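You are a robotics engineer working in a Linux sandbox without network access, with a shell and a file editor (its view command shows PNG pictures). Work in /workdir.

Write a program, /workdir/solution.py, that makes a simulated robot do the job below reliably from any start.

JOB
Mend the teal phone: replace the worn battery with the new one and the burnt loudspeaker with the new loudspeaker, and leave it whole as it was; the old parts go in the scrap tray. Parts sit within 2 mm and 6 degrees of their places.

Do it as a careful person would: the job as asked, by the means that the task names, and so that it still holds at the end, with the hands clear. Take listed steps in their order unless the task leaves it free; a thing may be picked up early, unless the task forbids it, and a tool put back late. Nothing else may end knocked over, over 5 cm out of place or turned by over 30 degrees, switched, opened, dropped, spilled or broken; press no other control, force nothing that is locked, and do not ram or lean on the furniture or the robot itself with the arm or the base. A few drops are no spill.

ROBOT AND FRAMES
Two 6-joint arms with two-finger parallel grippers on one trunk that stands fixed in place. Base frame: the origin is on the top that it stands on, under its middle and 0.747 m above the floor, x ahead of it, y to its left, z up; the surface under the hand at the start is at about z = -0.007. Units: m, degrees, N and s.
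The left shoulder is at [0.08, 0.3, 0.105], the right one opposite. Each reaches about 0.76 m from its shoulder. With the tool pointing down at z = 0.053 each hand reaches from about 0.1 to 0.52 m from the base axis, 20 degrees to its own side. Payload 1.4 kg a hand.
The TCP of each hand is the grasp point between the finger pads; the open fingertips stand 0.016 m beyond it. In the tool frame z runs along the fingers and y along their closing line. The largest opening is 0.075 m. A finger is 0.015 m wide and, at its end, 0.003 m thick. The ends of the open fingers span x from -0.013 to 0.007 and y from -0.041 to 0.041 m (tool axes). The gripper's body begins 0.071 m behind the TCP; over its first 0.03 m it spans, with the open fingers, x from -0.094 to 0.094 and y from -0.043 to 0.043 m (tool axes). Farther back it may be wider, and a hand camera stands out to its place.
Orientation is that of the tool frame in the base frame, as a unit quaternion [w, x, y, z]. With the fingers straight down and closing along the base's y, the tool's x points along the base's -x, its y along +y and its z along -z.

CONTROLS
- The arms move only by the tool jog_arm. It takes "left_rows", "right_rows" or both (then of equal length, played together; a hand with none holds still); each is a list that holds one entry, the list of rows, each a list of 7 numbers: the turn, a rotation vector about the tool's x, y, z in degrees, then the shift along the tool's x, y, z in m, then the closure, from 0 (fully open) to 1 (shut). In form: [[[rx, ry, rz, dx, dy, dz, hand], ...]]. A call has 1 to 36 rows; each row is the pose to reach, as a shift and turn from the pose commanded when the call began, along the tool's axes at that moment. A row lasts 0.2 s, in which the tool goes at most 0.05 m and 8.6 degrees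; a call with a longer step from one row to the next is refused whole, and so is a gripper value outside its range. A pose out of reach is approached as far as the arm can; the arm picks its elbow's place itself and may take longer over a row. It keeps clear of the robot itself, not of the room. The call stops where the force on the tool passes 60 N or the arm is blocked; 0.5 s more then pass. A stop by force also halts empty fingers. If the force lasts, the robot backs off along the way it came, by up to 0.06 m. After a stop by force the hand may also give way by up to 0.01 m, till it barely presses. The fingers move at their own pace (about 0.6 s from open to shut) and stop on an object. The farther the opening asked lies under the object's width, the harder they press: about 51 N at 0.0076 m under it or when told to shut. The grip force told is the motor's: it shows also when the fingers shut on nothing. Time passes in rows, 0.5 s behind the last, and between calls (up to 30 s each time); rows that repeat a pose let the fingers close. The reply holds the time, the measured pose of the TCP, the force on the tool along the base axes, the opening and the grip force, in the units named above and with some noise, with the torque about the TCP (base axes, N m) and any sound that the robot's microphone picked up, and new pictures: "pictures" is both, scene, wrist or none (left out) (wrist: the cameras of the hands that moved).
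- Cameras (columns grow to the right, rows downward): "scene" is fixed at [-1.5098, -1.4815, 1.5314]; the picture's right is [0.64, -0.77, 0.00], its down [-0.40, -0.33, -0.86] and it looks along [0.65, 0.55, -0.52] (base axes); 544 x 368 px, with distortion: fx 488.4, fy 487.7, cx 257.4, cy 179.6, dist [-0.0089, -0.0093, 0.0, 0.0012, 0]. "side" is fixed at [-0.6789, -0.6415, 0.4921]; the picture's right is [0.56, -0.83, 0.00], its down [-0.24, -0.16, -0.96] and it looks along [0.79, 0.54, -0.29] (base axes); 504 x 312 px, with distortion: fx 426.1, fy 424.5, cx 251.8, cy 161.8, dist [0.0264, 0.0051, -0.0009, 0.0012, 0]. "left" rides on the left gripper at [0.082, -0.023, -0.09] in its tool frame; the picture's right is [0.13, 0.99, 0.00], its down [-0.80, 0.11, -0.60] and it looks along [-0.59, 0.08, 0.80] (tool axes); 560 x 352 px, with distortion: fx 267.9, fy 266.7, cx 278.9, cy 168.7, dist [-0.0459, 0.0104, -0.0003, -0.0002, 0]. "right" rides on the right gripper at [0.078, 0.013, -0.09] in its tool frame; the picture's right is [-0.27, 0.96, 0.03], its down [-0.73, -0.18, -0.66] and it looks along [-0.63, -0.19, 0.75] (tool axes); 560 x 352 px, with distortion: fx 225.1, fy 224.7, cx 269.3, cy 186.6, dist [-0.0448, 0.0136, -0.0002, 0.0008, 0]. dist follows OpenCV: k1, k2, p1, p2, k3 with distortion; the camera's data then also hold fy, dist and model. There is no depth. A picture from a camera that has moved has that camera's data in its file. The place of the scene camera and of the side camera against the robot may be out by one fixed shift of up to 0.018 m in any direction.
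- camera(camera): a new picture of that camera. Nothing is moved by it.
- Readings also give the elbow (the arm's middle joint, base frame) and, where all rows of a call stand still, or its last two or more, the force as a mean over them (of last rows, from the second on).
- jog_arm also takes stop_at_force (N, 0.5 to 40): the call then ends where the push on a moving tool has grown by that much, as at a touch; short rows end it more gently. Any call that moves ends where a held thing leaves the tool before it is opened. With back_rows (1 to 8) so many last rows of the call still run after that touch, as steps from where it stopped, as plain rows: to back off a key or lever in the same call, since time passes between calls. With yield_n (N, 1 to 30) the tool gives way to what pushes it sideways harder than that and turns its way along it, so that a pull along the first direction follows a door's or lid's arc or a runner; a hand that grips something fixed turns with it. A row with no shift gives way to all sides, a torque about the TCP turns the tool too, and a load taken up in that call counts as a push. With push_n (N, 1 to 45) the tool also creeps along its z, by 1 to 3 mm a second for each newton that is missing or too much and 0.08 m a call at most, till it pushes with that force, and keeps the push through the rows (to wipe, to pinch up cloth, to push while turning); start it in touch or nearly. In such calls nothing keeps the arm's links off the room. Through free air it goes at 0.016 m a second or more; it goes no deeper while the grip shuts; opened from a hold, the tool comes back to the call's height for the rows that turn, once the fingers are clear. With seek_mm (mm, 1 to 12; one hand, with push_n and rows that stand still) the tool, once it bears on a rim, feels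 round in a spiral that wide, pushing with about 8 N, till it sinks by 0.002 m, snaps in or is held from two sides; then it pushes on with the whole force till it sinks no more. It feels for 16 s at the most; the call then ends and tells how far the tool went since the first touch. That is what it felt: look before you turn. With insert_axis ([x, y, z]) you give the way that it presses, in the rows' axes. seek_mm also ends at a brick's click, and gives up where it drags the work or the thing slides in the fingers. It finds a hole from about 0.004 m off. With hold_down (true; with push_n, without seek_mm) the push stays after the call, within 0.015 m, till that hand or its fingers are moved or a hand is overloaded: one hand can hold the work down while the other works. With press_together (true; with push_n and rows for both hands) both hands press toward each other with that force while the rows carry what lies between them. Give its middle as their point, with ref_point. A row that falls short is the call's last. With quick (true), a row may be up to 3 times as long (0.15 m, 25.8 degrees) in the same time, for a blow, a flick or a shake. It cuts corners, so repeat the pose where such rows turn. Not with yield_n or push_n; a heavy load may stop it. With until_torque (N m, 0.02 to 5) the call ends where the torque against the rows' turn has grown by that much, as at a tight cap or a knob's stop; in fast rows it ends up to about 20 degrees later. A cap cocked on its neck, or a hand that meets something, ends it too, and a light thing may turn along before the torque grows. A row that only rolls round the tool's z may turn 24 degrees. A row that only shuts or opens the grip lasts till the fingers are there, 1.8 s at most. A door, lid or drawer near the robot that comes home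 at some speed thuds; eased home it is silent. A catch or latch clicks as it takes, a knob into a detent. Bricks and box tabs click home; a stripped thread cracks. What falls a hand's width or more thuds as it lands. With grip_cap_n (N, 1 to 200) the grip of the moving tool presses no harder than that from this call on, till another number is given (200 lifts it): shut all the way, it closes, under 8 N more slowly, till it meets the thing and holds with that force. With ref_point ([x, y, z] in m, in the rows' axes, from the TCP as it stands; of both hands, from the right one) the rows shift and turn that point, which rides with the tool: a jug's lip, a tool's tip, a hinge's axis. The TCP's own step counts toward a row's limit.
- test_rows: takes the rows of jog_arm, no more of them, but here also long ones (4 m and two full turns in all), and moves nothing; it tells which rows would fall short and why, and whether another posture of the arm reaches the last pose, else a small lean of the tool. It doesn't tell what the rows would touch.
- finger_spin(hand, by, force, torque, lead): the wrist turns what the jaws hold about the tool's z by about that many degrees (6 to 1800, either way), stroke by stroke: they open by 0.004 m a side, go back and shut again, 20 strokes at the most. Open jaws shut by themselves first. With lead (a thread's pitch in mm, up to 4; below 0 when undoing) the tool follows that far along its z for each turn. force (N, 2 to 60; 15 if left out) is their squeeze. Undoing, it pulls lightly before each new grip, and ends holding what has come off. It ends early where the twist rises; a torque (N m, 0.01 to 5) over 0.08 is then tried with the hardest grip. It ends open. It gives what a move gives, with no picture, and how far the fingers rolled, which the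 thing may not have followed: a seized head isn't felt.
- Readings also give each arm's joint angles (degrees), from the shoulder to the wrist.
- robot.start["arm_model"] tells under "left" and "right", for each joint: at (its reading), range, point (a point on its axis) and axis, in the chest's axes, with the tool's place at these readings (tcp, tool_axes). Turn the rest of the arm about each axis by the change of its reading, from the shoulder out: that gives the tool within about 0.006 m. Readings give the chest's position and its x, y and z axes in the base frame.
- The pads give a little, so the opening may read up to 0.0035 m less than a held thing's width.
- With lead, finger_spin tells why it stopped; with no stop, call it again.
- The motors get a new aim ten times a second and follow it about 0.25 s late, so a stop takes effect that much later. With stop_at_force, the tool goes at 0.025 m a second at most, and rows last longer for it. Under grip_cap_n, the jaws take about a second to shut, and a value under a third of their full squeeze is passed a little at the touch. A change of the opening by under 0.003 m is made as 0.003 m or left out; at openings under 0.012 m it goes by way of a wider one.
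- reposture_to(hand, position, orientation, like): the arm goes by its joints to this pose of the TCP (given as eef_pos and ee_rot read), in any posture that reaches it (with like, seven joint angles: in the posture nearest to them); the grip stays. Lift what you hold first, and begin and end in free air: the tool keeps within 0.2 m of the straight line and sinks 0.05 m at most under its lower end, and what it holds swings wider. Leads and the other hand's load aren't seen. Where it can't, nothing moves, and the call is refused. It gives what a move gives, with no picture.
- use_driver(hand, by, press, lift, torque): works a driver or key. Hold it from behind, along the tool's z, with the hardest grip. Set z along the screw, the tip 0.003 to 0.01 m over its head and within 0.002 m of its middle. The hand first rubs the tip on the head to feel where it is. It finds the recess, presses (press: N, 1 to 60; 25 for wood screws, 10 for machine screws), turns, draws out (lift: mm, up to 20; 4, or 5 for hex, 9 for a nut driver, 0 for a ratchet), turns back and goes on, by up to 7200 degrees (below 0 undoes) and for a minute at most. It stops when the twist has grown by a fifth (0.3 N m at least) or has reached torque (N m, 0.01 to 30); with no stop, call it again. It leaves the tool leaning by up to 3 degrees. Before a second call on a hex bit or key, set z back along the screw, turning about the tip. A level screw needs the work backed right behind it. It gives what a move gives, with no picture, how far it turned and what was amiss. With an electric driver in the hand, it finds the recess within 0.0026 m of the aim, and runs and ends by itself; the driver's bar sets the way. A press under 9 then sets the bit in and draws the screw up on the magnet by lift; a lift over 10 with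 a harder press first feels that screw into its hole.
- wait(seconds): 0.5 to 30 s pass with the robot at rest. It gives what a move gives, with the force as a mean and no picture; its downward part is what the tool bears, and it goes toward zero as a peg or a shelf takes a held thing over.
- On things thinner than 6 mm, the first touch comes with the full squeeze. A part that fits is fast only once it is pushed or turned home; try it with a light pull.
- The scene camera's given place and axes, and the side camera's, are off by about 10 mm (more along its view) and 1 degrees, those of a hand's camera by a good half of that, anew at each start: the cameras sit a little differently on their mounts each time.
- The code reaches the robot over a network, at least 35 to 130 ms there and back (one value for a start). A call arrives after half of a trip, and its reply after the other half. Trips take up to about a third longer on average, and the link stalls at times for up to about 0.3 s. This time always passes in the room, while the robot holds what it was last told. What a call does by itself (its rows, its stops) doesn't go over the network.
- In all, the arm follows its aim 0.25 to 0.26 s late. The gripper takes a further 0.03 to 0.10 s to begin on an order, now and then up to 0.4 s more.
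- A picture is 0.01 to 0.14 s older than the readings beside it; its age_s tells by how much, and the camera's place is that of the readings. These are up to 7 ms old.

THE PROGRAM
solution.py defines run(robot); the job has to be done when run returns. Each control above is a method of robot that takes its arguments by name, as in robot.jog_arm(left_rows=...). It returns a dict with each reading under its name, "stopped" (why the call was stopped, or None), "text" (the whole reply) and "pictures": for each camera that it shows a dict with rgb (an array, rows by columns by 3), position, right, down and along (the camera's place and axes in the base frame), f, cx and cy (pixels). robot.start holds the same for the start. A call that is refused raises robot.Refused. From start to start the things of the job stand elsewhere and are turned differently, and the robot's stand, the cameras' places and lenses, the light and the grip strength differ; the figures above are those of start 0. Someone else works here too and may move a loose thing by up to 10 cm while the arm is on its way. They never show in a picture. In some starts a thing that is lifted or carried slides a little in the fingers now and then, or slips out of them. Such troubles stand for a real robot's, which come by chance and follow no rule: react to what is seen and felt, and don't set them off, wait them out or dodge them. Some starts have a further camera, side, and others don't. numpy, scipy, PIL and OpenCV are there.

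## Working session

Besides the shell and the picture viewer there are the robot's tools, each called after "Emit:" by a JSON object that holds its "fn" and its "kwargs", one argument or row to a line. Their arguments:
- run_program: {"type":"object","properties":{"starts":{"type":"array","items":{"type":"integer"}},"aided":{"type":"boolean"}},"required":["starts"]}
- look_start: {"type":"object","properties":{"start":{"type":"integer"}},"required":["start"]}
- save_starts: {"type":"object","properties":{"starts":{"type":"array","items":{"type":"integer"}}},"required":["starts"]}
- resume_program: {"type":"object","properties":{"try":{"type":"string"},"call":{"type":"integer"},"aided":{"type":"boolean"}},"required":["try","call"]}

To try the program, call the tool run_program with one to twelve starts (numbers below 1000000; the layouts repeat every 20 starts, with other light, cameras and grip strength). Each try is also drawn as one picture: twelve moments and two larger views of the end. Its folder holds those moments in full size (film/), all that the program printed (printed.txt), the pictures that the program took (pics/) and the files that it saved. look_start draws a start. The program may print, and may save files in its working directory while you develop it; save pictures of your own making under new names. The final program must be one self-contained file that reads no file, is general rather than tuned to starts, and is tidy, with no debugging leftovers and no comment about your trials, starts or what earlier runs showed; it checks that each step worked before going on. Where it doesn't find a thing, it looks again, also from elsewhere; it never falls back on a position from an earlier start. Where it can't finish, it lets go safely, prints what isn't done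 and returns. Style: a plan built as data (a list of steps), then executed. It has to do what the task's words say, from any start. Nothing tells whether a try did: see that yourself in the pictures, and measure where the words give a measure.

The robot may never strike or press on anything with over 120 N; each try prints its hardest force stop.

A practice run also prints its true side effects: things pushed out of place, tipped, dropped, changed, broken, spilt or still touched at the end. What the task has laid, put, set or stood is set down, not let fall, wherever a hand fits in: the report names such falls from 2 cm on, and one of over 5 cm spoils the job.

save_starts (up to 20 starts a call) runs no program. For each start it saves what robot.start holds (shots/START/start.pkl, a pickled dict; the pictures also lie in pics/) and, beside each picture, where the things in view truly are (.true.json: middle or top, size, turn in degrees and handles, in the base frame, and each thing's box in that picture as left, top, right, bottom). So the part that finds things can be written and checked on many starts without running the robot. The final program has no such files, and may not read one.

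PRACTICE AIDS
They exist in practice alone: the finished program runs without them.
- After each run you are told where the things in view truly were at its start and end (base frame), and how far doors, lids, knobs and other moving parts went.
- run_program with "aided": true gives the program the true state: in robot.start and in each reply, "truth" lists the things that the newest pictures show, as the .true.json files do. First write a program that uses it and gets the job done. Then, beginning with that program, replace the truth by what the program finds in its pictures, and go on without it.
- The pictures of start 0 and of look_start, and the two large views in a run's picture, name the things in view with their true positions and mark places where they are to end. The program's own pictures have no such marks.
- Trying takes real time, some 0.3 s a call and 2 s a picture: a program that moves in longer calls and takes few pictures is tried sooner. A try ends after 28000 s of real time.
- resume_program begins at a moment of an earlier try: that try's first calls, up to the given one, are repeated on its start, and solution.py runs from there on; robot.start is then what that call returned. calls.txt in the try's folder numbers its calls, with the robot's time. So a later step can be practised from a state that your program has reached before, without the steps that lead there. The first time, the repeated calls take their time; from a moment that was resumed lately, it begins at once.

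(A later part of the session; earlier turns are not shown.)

View /workdir/pics/m.png

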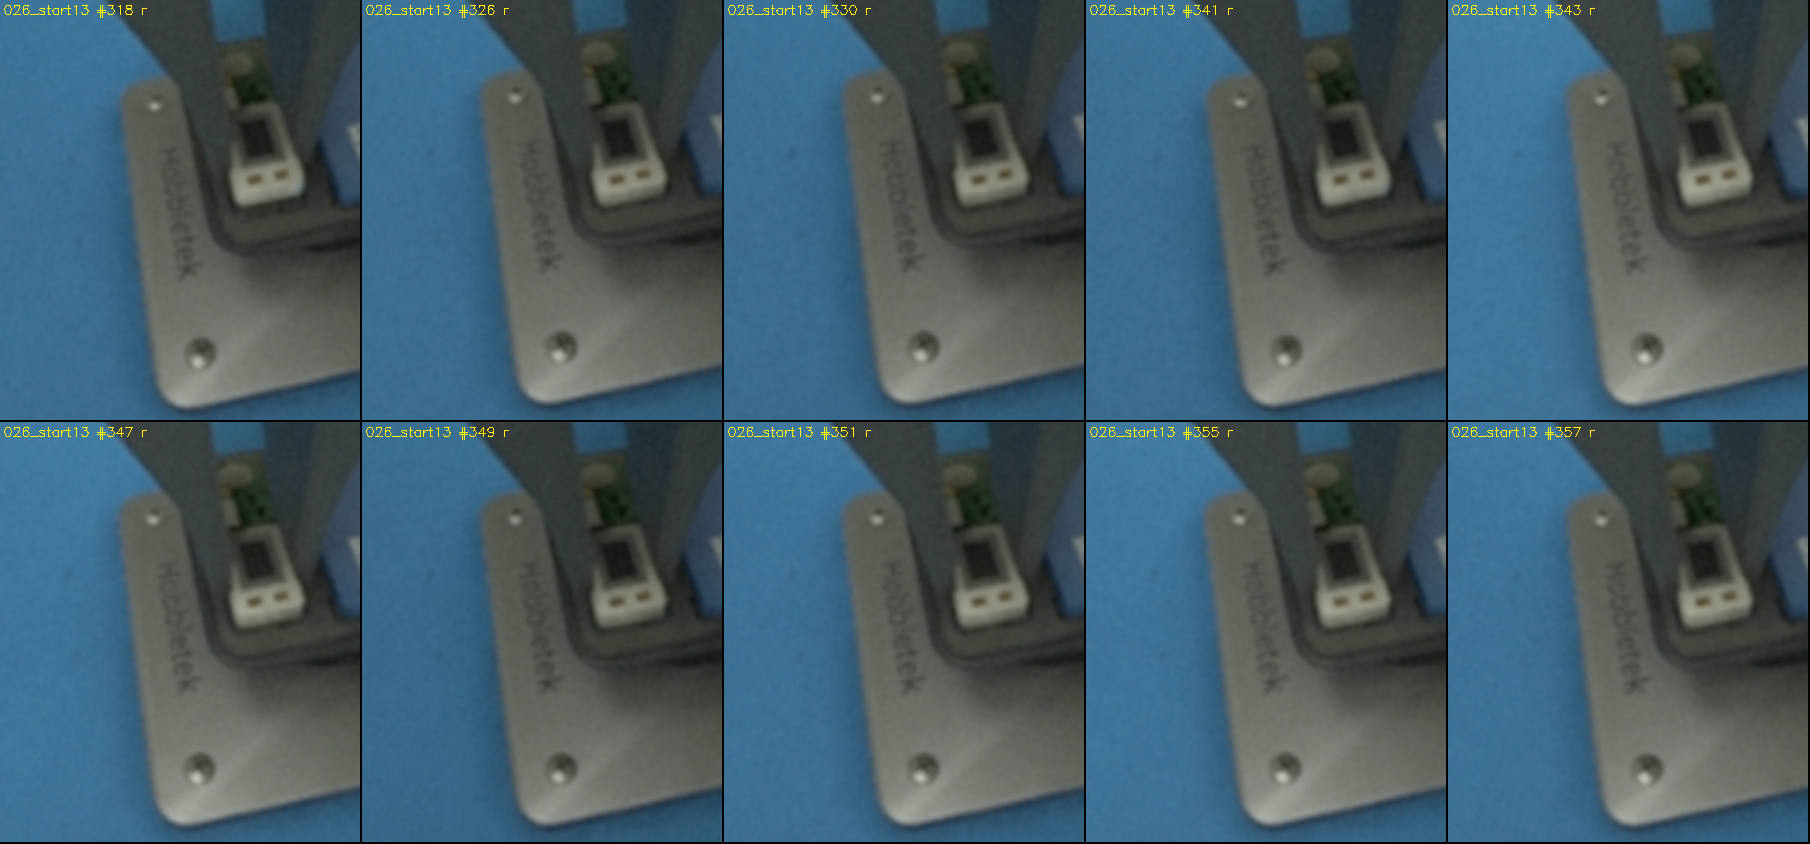

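```bash
cd /workdir && wc -l src/* dev/*.py && cat src/a_geom.py src/b_model.py
```

```text
   111 src/a_geom.py
   104 src/b_model.py
   256 src/c_vision.py
    56 src/d_belief.py
   117 src/e_arm.py
   222 src/f_world.py
   147 src/g_motion.py
   120 src/h_search.py
   236 src/i_skills.py
    12 dev/a1.py
    14 dev/a2.py
     7 dev/a3.py
    12 dev/a4.py
    27 dev/base0.py
    66 dev/base1.py
    48 dev/cal.py
    19 dev/e1.py
    14 dev/e2.py
    12 dev/ed.py
    94 dev/exp0.py
     9 dev/f1.py
    47 dev/fingfit.py
     6 dev/h.py
    32 dev/kin_fit.py
    14 dev/kp.py
    78 dev/lib.py
    15 dev/mont.py
    12 dev/mos.py
    15 dev/mos2.py
    12 dev/o.py
    12 dev/o1.py
    26 dev/ph0.py
    21 dev/ph1.py
     9 dev/pl.py
    18 dev/s1.py
    16 dev/s2.py
    15 dev/s3.py
    14 dev/s4.py
    26 dev/sc.py
    12 dev/show.py
    10 dev/show2.py
    13 dev/t1.py
    19 dev/t2.py
    11 dev/t3.py
     6 dev/t4.py
    20 dev/tips.py
    12 dev/v.py
   125 dev/vis0.py
    30 dev/x1.py
    12 dev/zoom.py
    10 dev/zr.py
  2371 total
"""Mends the teal phone: a new battery and a new loudspeaker go in, the old ones to the scrap tray.

Lengths are in millimetres and angles in degrees. The hand cameras are compared with drawings of the
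things; one Kalman filter keeps the things' poses, their scale and the errors of arms and cameras.
"""
from collections import namedtuple
from copy import deepcopy
from functools import lru_cache
from itertools import product

import cv2
import numpy as np
from numpy.linalg import inv, norm
from scipy.spatial.transform import Rotation

# ---------------------------------------------------------------------------------------- geometry


def shift(x=0.0, y=0.0, z=0.0):
    T = np.eye(4)
    T[:3, 3] = x, y, z
    return T


def turn(axis, angle):
    i, j = {"x": (1, 2), "y": (2, 0), "z": (0, 1)}[axis]
    T = np.eye(4)
    T[i, i] = T[j, j] = np.cos(np.radians(angle))
    T[j, i] = np.sin(np.radians(angle))
    T[i, j] = -T[j, i]
    return T


def zoom(percent):
    return np.diag([1 + percent / 100] * 3 + [1])


def twist(v):
    """Pose from a shift and a rotation vector."""
    T = shift(*v[:3])
    T[:3, :3] = cv2.Rodrigues(np.radians(np.asarray(v[3:6], float)))[0]
    return T


def untwist(T):
    return np.r_[T[:3, 3], Rotation.from_matrix(T[:3, :3]).as_rotvec(degrees=True)]


def apply(T, points):
    return np.asarray(points) @ T[:3, :3].T + T[:3, 3]


def heading(T):
    return np.degrees(np.arctan2(T[1, 0], T[0, 0]))


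def lean(T):
    return np.degrees(np.arccos(np.clip(T[2, 2], -1, 1)))


def flat(x, y, z, yaw):
    return shift(x, y, z) @ turn("z", yaw)


def slope(f, n):
    """Jacobian of f at the zero vector of length n."""
    here = f(np.zeros(n))
    return np.stack([(f(d * 1e-3) - here) * 1e3 for d in np.eye(n)], -1)


# -------------------------------------------------------------------------------------- kinematics

TIP = 16.3
TCP_TO_HAND = shift(z=TIP) @ turn("y", 180)
JOINT_LOW = np.array([-140, -70, 8, -85, 10, -112])
JOINT_HIGH = np.array([140, 85, 165, 84.5, 170, 112])


def forward(q, side):
    """Hand frame (at the fingertips, z up the fingers, x away from the camera) and its Jacobian."""
    chain = [((60, 300 * side, 105), "z", -side, q[0]), ((20, 0, 0), "y", 1, q[1]),
             ((0, 0, 264), "y", 1, q[2]), ((-60, 0, 245), "y", 1, q[3]),
             ((0, 0, 73.6), "x", -side, q[4] - 90), ((0, 0, 0), "z", -side, q[5])]
    T, axes, origins = np.eye(4), [], []
    for link, axis, sign, angle in chain:
        T = T @ shift(*link) @ turn(axis, sign * angle)
        axes.append(sign * T[:3, "xyz".index(axis)])
        origins.append(T[:3, 3])
    T = T @ shift(44, 0, 166.7) @ TCP_TO_HAND
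    return T, np.vstack([np.radians(np.cross(axes, T[:3, 3] - origins)).T, np.transpose(axes)])


def pose_error(goal, T):
    return np.r_[goal[:3, 3] - T[:3, 3], untwist(goal @ inv(T))[3:]]


def inverse(goal, side, q=None):
    """Joint angles for a hand pose, NaN where there are none."""
    if q is None:
        bearing = np.degrees(np.arctan2(goal[1, 3] - 300 * side, goal[0, 3] - 60))
        q = [-side * bearing, 25, 80, 75, 90, side * ((heading(goal) - bearing + 180) % 360 - 180)]
    q = np.array(q, float)
    for _ in range(20):
        T, J = forward(q, side)
        step = np.linalg.solve(J, pose_error(goal, T))
        q += step * min(1, 20 / (abs(step).max() + 1e-9))
        if abs(step).max() < 1e-2:
            return q
    return np.full(6, np.nan)


# ---------------------------------------------------------------------------- drawings of the things

Face = namedtuple("Face", "points colour weight")

# Rounded slabs, back to front: x, y, length, width, corner radius, top, thickness, colour, edge weight.
SLABS = {
    "holder": [
        (0, 0, 163.3, 96, 7.4, -33.9, 6, (88, 93, 91), 1)],
    "frame": [
        (0, 0, 131, 61.3, 8.3, -8.2, 1.5, (38, 44, 44), 1),
        (0, 0, 127, 57.5, 6.5, -6.2, 2, (48, 53, 52), 0),
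        (-52.55, 13.25, 16.15, 21.6, 2, -5.05, 1.1, (49, 83, 55), 1),
        (-56.95, 5.9, 6.65, 8.1, 0.2, -3.3, 1.7, (100, 110, 106), 1),
        (-52, 17.5, 8, 8, 4, -3.3, 1.7, (85, 92, 85), 1),
        (37.75, 16.85, 15.45, 14.3, 1.4, -5.5, 0.7, (32, 52, 38), 1),
        (44.5, -7.25, 29.55, 33.1, 1.4, -5.1, 1.1, (42, 70, 44), 1),
        (37.75, 16.45, 11.5, 10.55, 0.2, -3.7, 1.4, (91, 101, 94), 1),
        (54.15, -12.6, 6.55, 10.3, 0.2, -3.8, 1.3, (30, 34, 32), 1),
        (42.55, -8.65, 13.4, 19.15, 0.2, -3.5, 1.6, (120, 76, 44), 1),
        (53.5, 16.35, 9.45, 9.45, 0.4, -3.6, 2.6, (85, 94, 88), 1),
        (53.7, 16.45, 8.4, 8.4, 4.2, -3.6, 0, (22, 26, 27), 1)],
    "shell": [
        (0, 0, 131, 61.45, 8.3, 0, 8.2, (30, 92, 88), 1),
        (54.35, 16.6, 15.6, 15.4, 4.7, 0, 0, (28, 32, 31), 1)],
    "upper cover": [
        (0, 27.4, 28, 1, 0.2, -1, 4, (30, 37, 42), 0),
        (0, -27.4, 28, 1, 0.2, -1, 4, (30, 37, 42), 0),
        (0, 0, 38.5, 55.85, 3, 0, 0.9, (36, 43, 48), 1),
        (-3, -2.5, 15, 13, 5.5, 0, 0, (115, 90, 72), 0.3),
        (-7.6, 17.65, 6.8, 6.8, 0.1, 0, 0, (105, 116, 113), 1),
        (-7.6, 17.65, 4.4, 4.4, 0.1, 0, 0, (65, 72, 70), 0),
        (8.2, -18.4, 6.8, 6.8, 0.1, 0, 0, (105, 116, 113), 1),
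        (8.2, -18.4, 4.4, 4.4, 0.1, 0, 0, (65, 72, 70), 0)],
    "lower cover": [
        (0, 27.4, 10, 1, 0.2, -1, 4, (30, 37, 42), 0),
        (0, -27.4, 10, 1, 0.2, -1, 4, (30, 37, 42), 0),
        (0, 0, 19.9, 55.85, 3, 0, 0.9, (42, 50, 56), 1),
        (0, -11.5, 11, 19, 0.1, 0, 0, (30, 34, 34), 0)] + [
        (0, -4.6 - 1.97 * bar, 8.8, 0.8, 0.1, 0, 0, (85, 92, 92), 0.3) for bar in range(8)],
    "worn battery": [
        (0, 0, 63, 49.6, 1.1, 0, 3.8, (100, 110, 108), 1),
        (29.3, 0, 4.4, 48.8, 0.3, 0, 0, (115, 102, 25), 1),
        (-20.6, -14.2, 10.5, 10.5, 0.1, 0, 0, (60, 66, 66), 0.3)],
    "burnt speaker": [
        (0, 0, 13.45, 21.4, 1.6, 0, 4, (84, 68, 46), 1),
        (0, 1.5, 9.15, 13.45, 0.1, 0, 0, (55, 42, 29), 1),
        (0, 1.5, 5.85, 9.65, 0.1, 0, 0, (35, 38, 35), 1),
        (2.7, -8.35, 2.95, 1.95, 0.1, 0, 0, (129, 116, 65), 1),
        (-2.7, -8.35, 2.95, 1.95, 0.1, 0, 0, (129, 116, 65), 1)],
    "new battery": [
        (0, 0, 63, 49.6, 1.1, 0, 3.8, (37, 71, 115), 1),
        (29.1, 0, 4.3, 47.7, 0.1, 0, 0, (123, 98, 17), 1),
        (29.1, -11.6, 4.3, 8, 0.1, 0, 0, (97, 79, 37), 0.5),
        (-19.9, -14.1, 10.7, 10.7, 0.1, 0, 0, (100, 120, 142), 0.5)],
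    "new speaker": [
        (0, 0, 13.45, 21.4, 1.6, 0, 4, (158, 156, 146), 1),
        (0, 1.5, 9.15, 13.45, 0.1, 0, 0, (77, 76, 72), 1),
        (0, 1.5, 5.85, 9.65, 0.1, 0, 0, (29, 29, 27), 1),
        (2.7, -8.35, 2.95, 1.95, 0.1, 0, 0, (80, 68, 38), 1),
        (-2.7, -8.35, 2.95, 1.95, 0.1, 0, 0, (80, 68, 38), 1)],
}
SEATS = {"shell": (0, 0, 0), "upper cover": (42.5, 0, -1.25), "lower cover": (-52.6, 0, -1.25),
         "worn battery": (-6.8, 0, -2.5), "burnt speaker": (-52.6, -11.5, -2.2),
         "new battery": (-6.8, 0, -2.5), "new speaker": (-52.6, -11.5, -2.2)}
HEIGHT = {"phone": 40.5, "shell": 8.2, "upper cover": 5, "lower cover": 5, "worn battery": 3.8, "burnt speaker": 4,
          "new battery": 3.8, "new speaker": 4}
MAIN = {name: int(np.argmax([slab[2] * slab[3] for slab in slabs])) for name, slabs in SLABS.items()}
FINGER = np.array([[-6, 26, 80.4], [-6.01, 22.84, 65.4], [-6.17, 7.34, 28.68], [-5.94, 2.71, 1.6],
                   [-6.13, 0, 1.6], [6.25, -0.72, 3.17], [57.84, 2.87, 58.6], [80, 4, 82.4]])


def subdivide(corners, pitch):
    """A closed outline with no segment longer than pitch."""
    return np.vstack([np.linspace(a, b, int(norm(b - a) / pitch) + 1, endpoint=False)
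                      for a, b in zip(corners, np.roll(corners, -1, 0))])


def slab_faces(x, y, length, width, radius, top, thickness, colour, weight):
    corners = []
    for quarter, (sx, sy) in enumerate([(1, 1), (-1, 1), (-1, -1), (1, -1)]):
        for a in np.linspace(quarter, quarter + 1, 2 + int(1.5 * np.sqrt(radius))) * np.pi / 2:
            corners.append([x + sx * (length / 2 - radius + 1e-3) + radius * np.cos(a),
                            y + sy * (width / 2 - radius + 1e-3) + radius * np.sin(a), top])
    rim, colour = subdivide(np.array(corners), np.clip(max(length, width) / 16, 1.5, 4)), np.float32(colour)
    wall = [Face(np.vstack([rim, rim - [0, 0, thickness]]), 0.5 * colour, None)] if thickness else []
    return wall + [Face(rim, colour, weight)]


@lru_cache(None)
def drawing(name):
    return [face for slab in SLABS[name] for face in slab_faces(*slab)]


def placed(faces, T):
    return [face._replace(points=apply(T, face.points)) for face in faces]


def finger_faces(gap):
    rim = subdivide(FINGER + [0, gap / 2, 0], 2.5)
    front, colour = np.vstack([FINGER[:5], [-6, 0, FINGER[0, 2]]]) + [0, gap / 2, 0], np.float32((30, 35, 38))
    return [Face(points * [1, side, 1], colour, weight)
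            for side in (1, -1) for points, weight in ((front, 0), (rim, 1.0 * (rim[:, 2] < 55)))]
```

```bash
cd /workdir && cat src/c_vision.py src/d_belief.py
```

```text
# ------------------------------------------------------------------------------------------ vision

OPPONENT = np.float32([[0.3, 0.5, 0.2], [0.8, -0.8, 0], [-0.35, -0.35, 0.7]])
FINE = 4
MIX = [0.5]


def blur(image, sigma):
    return cv2.GaussianBlur(image, (0, 0), sigma)


def gradients(image, sigma):
    """Gradients of brightness and hue: rows by columns by direction by channel."""
    smooth = blur(image, sigma) @ OPPONENT.T
    return np.stack([cv2.Sobel(smooth, -1, 1, 0), cv2.Sobel(smooth, -1, 0, 1)], 2) * np.float32(sigma / 8)


def edge_features(image, sigma, level=None):
    """Edges, of length 1 where clear: by twice their angle, whichever side is brighter, and signed along each axis."""
    g = gradients(image, sigma)
    strength = np.sqrt((g * g).sum((2, 3), keepdims=True)) + 1e-6
    full = strength + (level or 1.5 * np.median(strength) + 0.01 * image.mean())
    gx, gy = np.moveaxis(g / full, 2, 0)
    return [np.dstack([(gx * gx - gy * gy).sum(2), 2 * (gx * gy).sum(2)]) * (full / strength)[..., 0], gx, gy]


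def sample(image, uv):
    return cv2.remap(image, uv.astype(np.float32), None, cv2.INTER_LINEAR, borderMode=cv2.BORDER_REPLICATE)


def nearest(image, uv):
    """Pixel values at uv, zero outside the picture."""
    padded = np.pad(image, [(1, 1), (1, 1)] + [(0, 0)] * (image.ndim - 2))
    at = np.clip(np.rint(uv) + 1, 0, [image.shape[1] + 1, image.shape[0] + 1]).astype(int)
    return padded[at[..., 1], at[..., 0]]


class View:
    """One picture of a hand camera."""

    def __init__(self, picture):
        self.image = picture["rgb"].astype(np.float32)
        self.size = np.array(self.image.shape[1::-1])
        self.focal = np.array([picture["f"], picture.get("fy", picture["f"])])
        self.centre = np.array([picture["cx"], picture["cy"]])
        self.distortion = picture.get("dist", [0] * 5)
        pixels = cv2.resize(self.image, None, fx=0.125, fy=0.125, interpolation=cv2.INTER_AREA).reshape(-1, 3)
        tint = pixels[:, 1:].max(1) - pixels[:, 0]
        self.mat = np.median(pixels[tint >= np.percentile(tint, 88)], 0)
        self.edge_maps = {}

    def project(self, points):
        xy = np.clip(points[..., :2] / np.maximum(points[..., 2:], 5), -2.5, 2.5)
        x, y = xy[..., 0], xy[..., 1]
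        r = x * x + y * y
        k1, k2, p1, p2, k3 = self.distortion
        radial = 1 + r * (k1 + r * (k2 + r * k3))
        return np.stack([x * radial + 2 * p1 * x * y + p2 * (r + 2 * x * x),
                         y * radial + 2 * p2 * x * y + p1 * (r + 2 * y * y)], -1) * self.focal + self.centre

    def shows(self, uv, margin=3):
        return ((uv > margin) & (uv < self.size - 1 - margin)).all(-1)

    def edges(self, sigma):
        if sigma not in self.edge_maps:
            self.edge_maps[sigma] = np.dstack(edge_features(self.image, sigma))
        return self.edge_maps[sigma]

    def colours_at(self, points, before):
        """The colours seen at points (camera axes), and whether they show past the faces before them."""
        hidden = np.zeros(self.image.shape[:2], np.uint8)
        for face in before:
            cv2.fillPoly(hidden, [np.int32(self.project(face.points))], 1)
        uv = self.project(points)
        shown = self.shows(uv) & (points[..., 2] > 20) & (nearest(cv2.dilate(hidden, np.ones((9, 9))), uv) == 0)
        return sample(self.image, uv), shown


class Sketch:
    """Faces (in camera axes, back to front) drawn as the camera would see them, around those sought."""

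    def __init__(self, view, behind, sought, before, margin):
        self.view, self.faces = view, behind + sought + before
        outlines = [view.project(face.points) for face in self.faces]
        own = range(len(behind), len(behind) + len(sought))
        extent = np.vstack([outlines[i] for i in own])
        self.corner = np.clip(extent.min(0) - margin, 0, view.size - 8).astype(int)
        width, height = np.clip(extent.max(0) + margin, self.corner + 8, view.size).astype(int) - self.corner
        self.labels = np.zeros((height * FINE, width * FINE), np.uint8)
        for i, (face, uv) in enumerate(zip(self.faces, outlines)):
            polygon = np.rint(((uv - self.corner + 0.5) * FINE - 0.5) * 16).astype(np.int32)
            cv2.fillPoly(self.labels, [cv2.convexHull(polygon) if face.weight is None else polygon], i + 1, shift=4)
        self.real = view.image[self.corner[1]:, self.corner[0]:][:height, :width]
        self.coarse = self.labels[FINE // 2::FINE, FINE // 2::FINE]
        palette = np.zeros((256, 1, 3), np.uint8)
        palette[0] = np.median(self.real[self.coarse == self.coarse.min()], 0)
        palette[1:len(self.faces) + 1, 0] = [face.colour for face in self.faces]
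        self.image = np.float32(cv2.resize(cv2.LUT(cv2.merge([self.labels] * 3), palette), (width, height),
                                           interpolation=cv2.INTER_AREA))
        self.collect_edges(own, outlines)

    def collect_edges(self, own, outlines):
        """Keeps the points of the sought outlines that nothing hides, with their normals in the picture."""
        rows = []
        for i in own:
            points, _, weight = self.faces[i]
            if weight is not None and np.any(weight):
                along = np.roll(outlines[i], -1, 0) - outlines[i]
                length = norm(along, axis=1) + 1e-9
                rows.append(np.c_[(points + np.roll(points, -1, 0)) / 2, along[:, 1] / length, -along[:, 0] / length,
                                  weight * np.minimum(length / 4, 1), np.full(len(points), i + 1)])
        rows = np.vstack(rows)
        uv = self.view.project(rows[:, :3])
        front, around = (nearest(cv2.dilate(self.coarse, np.ones((n, n))), uv - self.corner) for n in (3, 7))
        in_sight = self.view.shows(uv) & (around <= own[-1] + 1)
        keep = in_sight & (front == rows[:, 6]) & (rows[:, 5] > 0.1)
        self.points, self.normals, self.weights, self.uv = rows[keep, :3], rows[keep, 3:5], rows[keep, 5], uv[keep]
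        self.share = rows[in_sight, 5].sum() / rows[:, 5].sum()
        self.ids = rows[keep, 6].astype(int) - 1 - own[0]  # DEV

    def agreement(self, moves, sigma):
        """How well the picture's edges match the drawn ones (at most 1) for each move of the edge points."""
        drawn = nearest(gradients(self.image, np.hypot(sigma, 0.8)), self.uv - self.corner).reshape(-1, 6)
        strength = norm(drawn, axis=1)
        (nx, ny), weights = self.normals.T, self.weights / (strength + 3)
        drawn = np.c_[MIX[0] * strength * (nx * nx - ny * ny), MIX[0] * strength * 2 * nx * ny, (1 - MIX[0]) * drawn]
        seen = nearest(self.view.edges(sigma), self.uv + moves).reshape(len(moves), -1)
        return seen @ np.float32(drawn * weights[:, None]).ravel() / (weights @ strength + 1)

    def recoloured(self):
        """The drawing with each face in the shades that the picture has there."""
        image, covers = self.image.copy(), []
        for label in np.unique(self.coarse):
            left, top, w, h = cv2.boundingRect(cv2.dilate(np.uint8(self.coarse == label), np.ones((3, 3))))
            mask = np.uint8(self.labels[top * FINE:(top + h) * FINE, left * FINE:(left + w) * FINE] == label) * 240
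            cover = cv2.resize(mask, (w, h), interpolation=cv2.INTER_AREA) / np.float32(240)
            covers.append((np.s_[top:top + h, left:left + w], cv2.merge([cover] * 3)))
        for power in (3, 1, 1):
            rest = self.real - blur(image, 0.8)
            for box, cover in covers:
                trust = blur(cover, 0.8) ** power
                image[box] += cover * cv2.blur(rest[box] * trust, (15, 15)) / (cv2.blur(trust, (15, 15)) + 0.003)
        return blur(image, 0.8)

    def offsets(self, reach):
        """How far along its normal each edge lies from where it is drawn, and how sure that is."""
        def profile(image, uv, half):
            across = np.arange(-half, half + 0.1, 0.5)[:, None] * self.normals[:, None]
            values = sum(sample(image, (uv + k * self.normals[:, ::-1] * [1, -1])[:, None] + across) for k in (-1, 0, 1))
            return (values[:, 2:] - values[:, :-2]) / 3

        drawn = profile(self.recoloured(), self.uv - self.corner, 2.5)
        taper = np.hanning(drawn.shape[1] + 2)[1:-1]
        seen = np.lib.stride_tricks.sliding_window_view(profile(self.view.image, self.uv, 2.5 + reach), len(taper), 1)
        drawn = drawn.transpose(0, 2, 1)[:, None]
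        energy = (drawn ** 2 * taper).sum((2, 3))
        match = (seen * drawn * taper).sum((2, 3)) / np.sqrt(energy * ((seen ** 2 * taper).sum((2, 3)) + 0.2 * energy) + 1e-6)
        best, each = np.clip(match.argmax(1), 1, match.shape[1] - 2), np.arange(len(match))
        low, peak, high = (match[each, best + k] for k in (-1, 0, 1))
        offset = (best + np.clip(0.5 * (low - high) / np.minimum(low - 2 * peak + high, -1e-6), -1, 1)) / 2 - reach
        sure = np.clip(peak / 0.9, 0, 1) ** 4 * (peak >= np.maximum(low, high)) * energy[:, 0] / (energy[:, 0] + 100)
        return offset, sure * self.weights


Fit = namedtuple("Fit", "change covariance score share")


def fit(view, behind, faces, before, pose, scale, prior):
    """Finds the change of a thing's pose and scale, of covariance prior, that makes its faces match the picture."""
    def carry(change):
        return pose @ twist(change) @ zoom(scale + change[6])

    def draw(change, margin):
        sketch = Sketch(view, behind, placed(faces, carry(change)), before, margin)
        own = apply(inv(carry(change)), sketch.points)
        return sketch, slope(lambda d: view.project(apply(carry(change + d), own)), 7)

    change, root, limit = np.zeros(len(prior)), np.linalg.cholesky(prior), np.inf
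    nothing = Fit(change, prior, 0.0, 0.0)
    while limit > 2:
        sketch, J = draw(change, 12)
        if len(J) < 8:
            return nothing
        _, sizes, ways = np.linalg.svd(J.reshape(-1, len(change)) @ root / np.sqrt(len(J)), full_matrices=False)
        spans, step = np.minimum(3.5 * sizes, limit), 1.0
        while np.prod(2 * (spans // step) + 1) * len(J) > 1.5e6:
            step *= 1.26
        grid = np.stack(np.meshgrid(*[np.arange(-n, n + 1) * step / (size + 1e-9)
                                      for n, size in zip(spans // step, sizes)]), -1).reshape(-1, len(change))
        trials = grid @ ways @ root.T
        strain = (np.linalg.solve(root, (change + trials).T) ** 2).sum(0)
        scores = sketch.agreement(np.tensordot(trials, J, (1, 2)), max(1.0, round(0.7 * step, 1)))
        change, limit = change + trials[(scores - 0.004 * strain).argmax()], 1.5 * step
    stiffness = inv(prior)
    for reach in (3, 2, 1.5, 1.5):
        sketch, J = draw(change, 8)
        if len(J) < 8:
            return nothing
        offset, sure = sketch.offsets(reach)
        J, step = np.einsum("na,nak->nk", sketch.normals, J), np.zeros(len(change))
        for width in np.geomspace(reach, 0.5, 6):
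            weighted = J.T * sure / (1 + ((offset - J @ step) / width) ** 2) / 0.5 ** 2
            covariance = inv(weighted @ J + stiffness)
            step = covariance @ (weighted @ offset - stiffness @ change)
        change = change + step
    view.last = sketch, offset, sure, offset - J @ step  # DEV
    return Fit(change, covariance, sketch.agreement((J @ step)[None, :, None] * sketch.normals, 1.0)[0], sketch.share)


def bench_points(pitch, z):
    """A grid over the part of the bench that the arms work in: rows along y, columns along x."""
    x, y = np.meshgrid(np.arange(0, 600, pitch), np.arange(-620, 620, pitch))
    return np.float32(np.stack([x, y, np.full(x.shape, z)], -1))


@lru_cache(None)
def templates(name):
    """A drawing from above: millimetres per pixel, its main colour, and its edges for every ten degrees of turn."""
    length, width, main = *SLABS[name][MAIN[name]][2:4], np.float32(SLABS[name][MAIN[name]][7])
    pitch = max(np.hypot(length, width) / 36, 0.9)
    side, turned = 2 * int(np.hypot(length, width) / 2 / pitch) + 9, []
    for yaw in range(0, 360, 10):
        features = []
        for ground in (main + (60, 0, 60), main):
            plan = np.full((side * FINE, side * FINE, 3), ground, np.float32)
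            for face in placed(drawing(name), turn("z", yaw)):
                if face.weight is not None:
                    cv2.fillPoly(plan, [np.int32((face.points[:, :2] / pitch + side / 2) * FINE)], face.colour.tolist())
            features.append(edge_features(cv2.resize(plan, (side, side), interpolation=cv2.INTER_AREA), 1, 3))
        turned.append(features[0][:1] + features[1][1:])
    return pitch, main, turned


def likely_places(view, camera, name, z, before, allowed, count=3):
    """The level poses at height z at which a drawing best matches the picture as seen from above."""
    pitch, colour, turned = templates(name)
    points, half = bench_points(pitch, z), len(turned[0][0]) // 2
    image, shown = view.colours_at(apply(inv(camera), points), before)
    shown &= norm(points - camera[:3, 3], axis=-1) < min(400 * pitch, 600)
    left, top, width, height = cv2.boundingRect(np.uint8(shown))
    if min(width, height) < 8:
        return []
    points, image, shown = (a[top:top + height, left:left + width] for a in (points, image, shown))
    seen = [np.pad(feature * shown[..., None], [(half, half), (half, half), (0, 0)]) for feature in edge_features(image, 1, 3)]
    scores = np.array([sum(cv2.matchTemplate(a, b, cv2.TM_CCORR) for a, b in zip(seen, drawn)) for drawn in turned])
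    tint = np.log((image + 10) / (colour + 10)) @ OPPONENT.T
    alike = np.where(shown, np.exp(-((tint / [1.5, 0.4, 0.4]) ** 2).sum(2)), 0.5)
    best, places = scores.max(0) * blur(alike, half / 4) * allowed(points), []
    for _ in range(count):
        column, row = cv2.minMaxLoc(best)[3]
        places.append(flat(*points[row, column], 10 * scores[:, row, column].argmax()))
        view.peaks = getattr(view, "peaks", []) + [best.max() / 100]  # DEV
        cv2.circle(best, (column, row), half // 2, -1, -1)
    return places


# ------------------------------------------------------------------------------------------ belief


def difference(a, b):
    return untwist(inv(a) @ b) if a.ndim == 2 else b - a


class Belief:
    """Kalman filter over named vectors and poses; the error of a pose is a twist in its own axes."""

    def __init__(self):
        self.values, self.index, self.covariance = {}, {}, np.zeros((0, 0))

    def changed(self, change):
        values = dict(self.values)
        for name, index in self.index.items():
            if change[index].any():
                value = values[name]
                values[name] = value @ twist(change[index]) if value.ndim == 2 else value + change[index]
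        return values

    def sensitivity(self, f):
        return slope(lambda change: np.atleast_1d(f(self.changed(change))), len(self.covariance))

    def define(self, name, f, sigma):
        """Sets an entry to a function of all entries, give or take sigma."""
        value = f(self.values)
        if name not in self.index:
            self.values[name] = value
            self.index[name] = len(self.covariance) + np.arange(len(sigma))
            self.covariance = np.pad(self.covariance, (0, len(sigma)))
        index, step = self.index[name], np.eye(len(self.covariance))
        step[index] = self.sensitivity(lambda values: difference(value, f(values)))
        self.values[name], self.covariance = value, step @ self.covariance @ step.T
        self.loosen(name, sigma)

    def loosen(self, name, sigma):
        self.covariance[self.index[name], self.index[name]] += np.square(sigma)

    def spread(self, f, sigma):
        H = self.sensitivity(f)
        return H @ self.covariance @ H.T + np.diag(np.square(sigma))

    def update(self, f, sigma, outcome, left_over=0):
        """Takes in that f, give or take sigma, was found at outcome with the covariance left_over."""
        prior = self.spread(f, sigma)
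        gain = self.covariance @ self.sensitivity(f).T @ inv(prior)
        start, pull = f(self.values), outcome - f(self.values)
        reached = outcome - np.square(sigma) * np.linalg.solve(prior, np.atleast_1d(outcome - start))
        for _ in range(3):
            pull = np.atleast_1d(pull + reached - f(self.changed(gain @ np.atleast_1d(pull))))
        self.values = self.changed(gain @ pull)
        self.covariance -= gain @ (prior - left_over) @ gain.T
        self.covariance = (self.covariance + self.covariance.T) / 2
```

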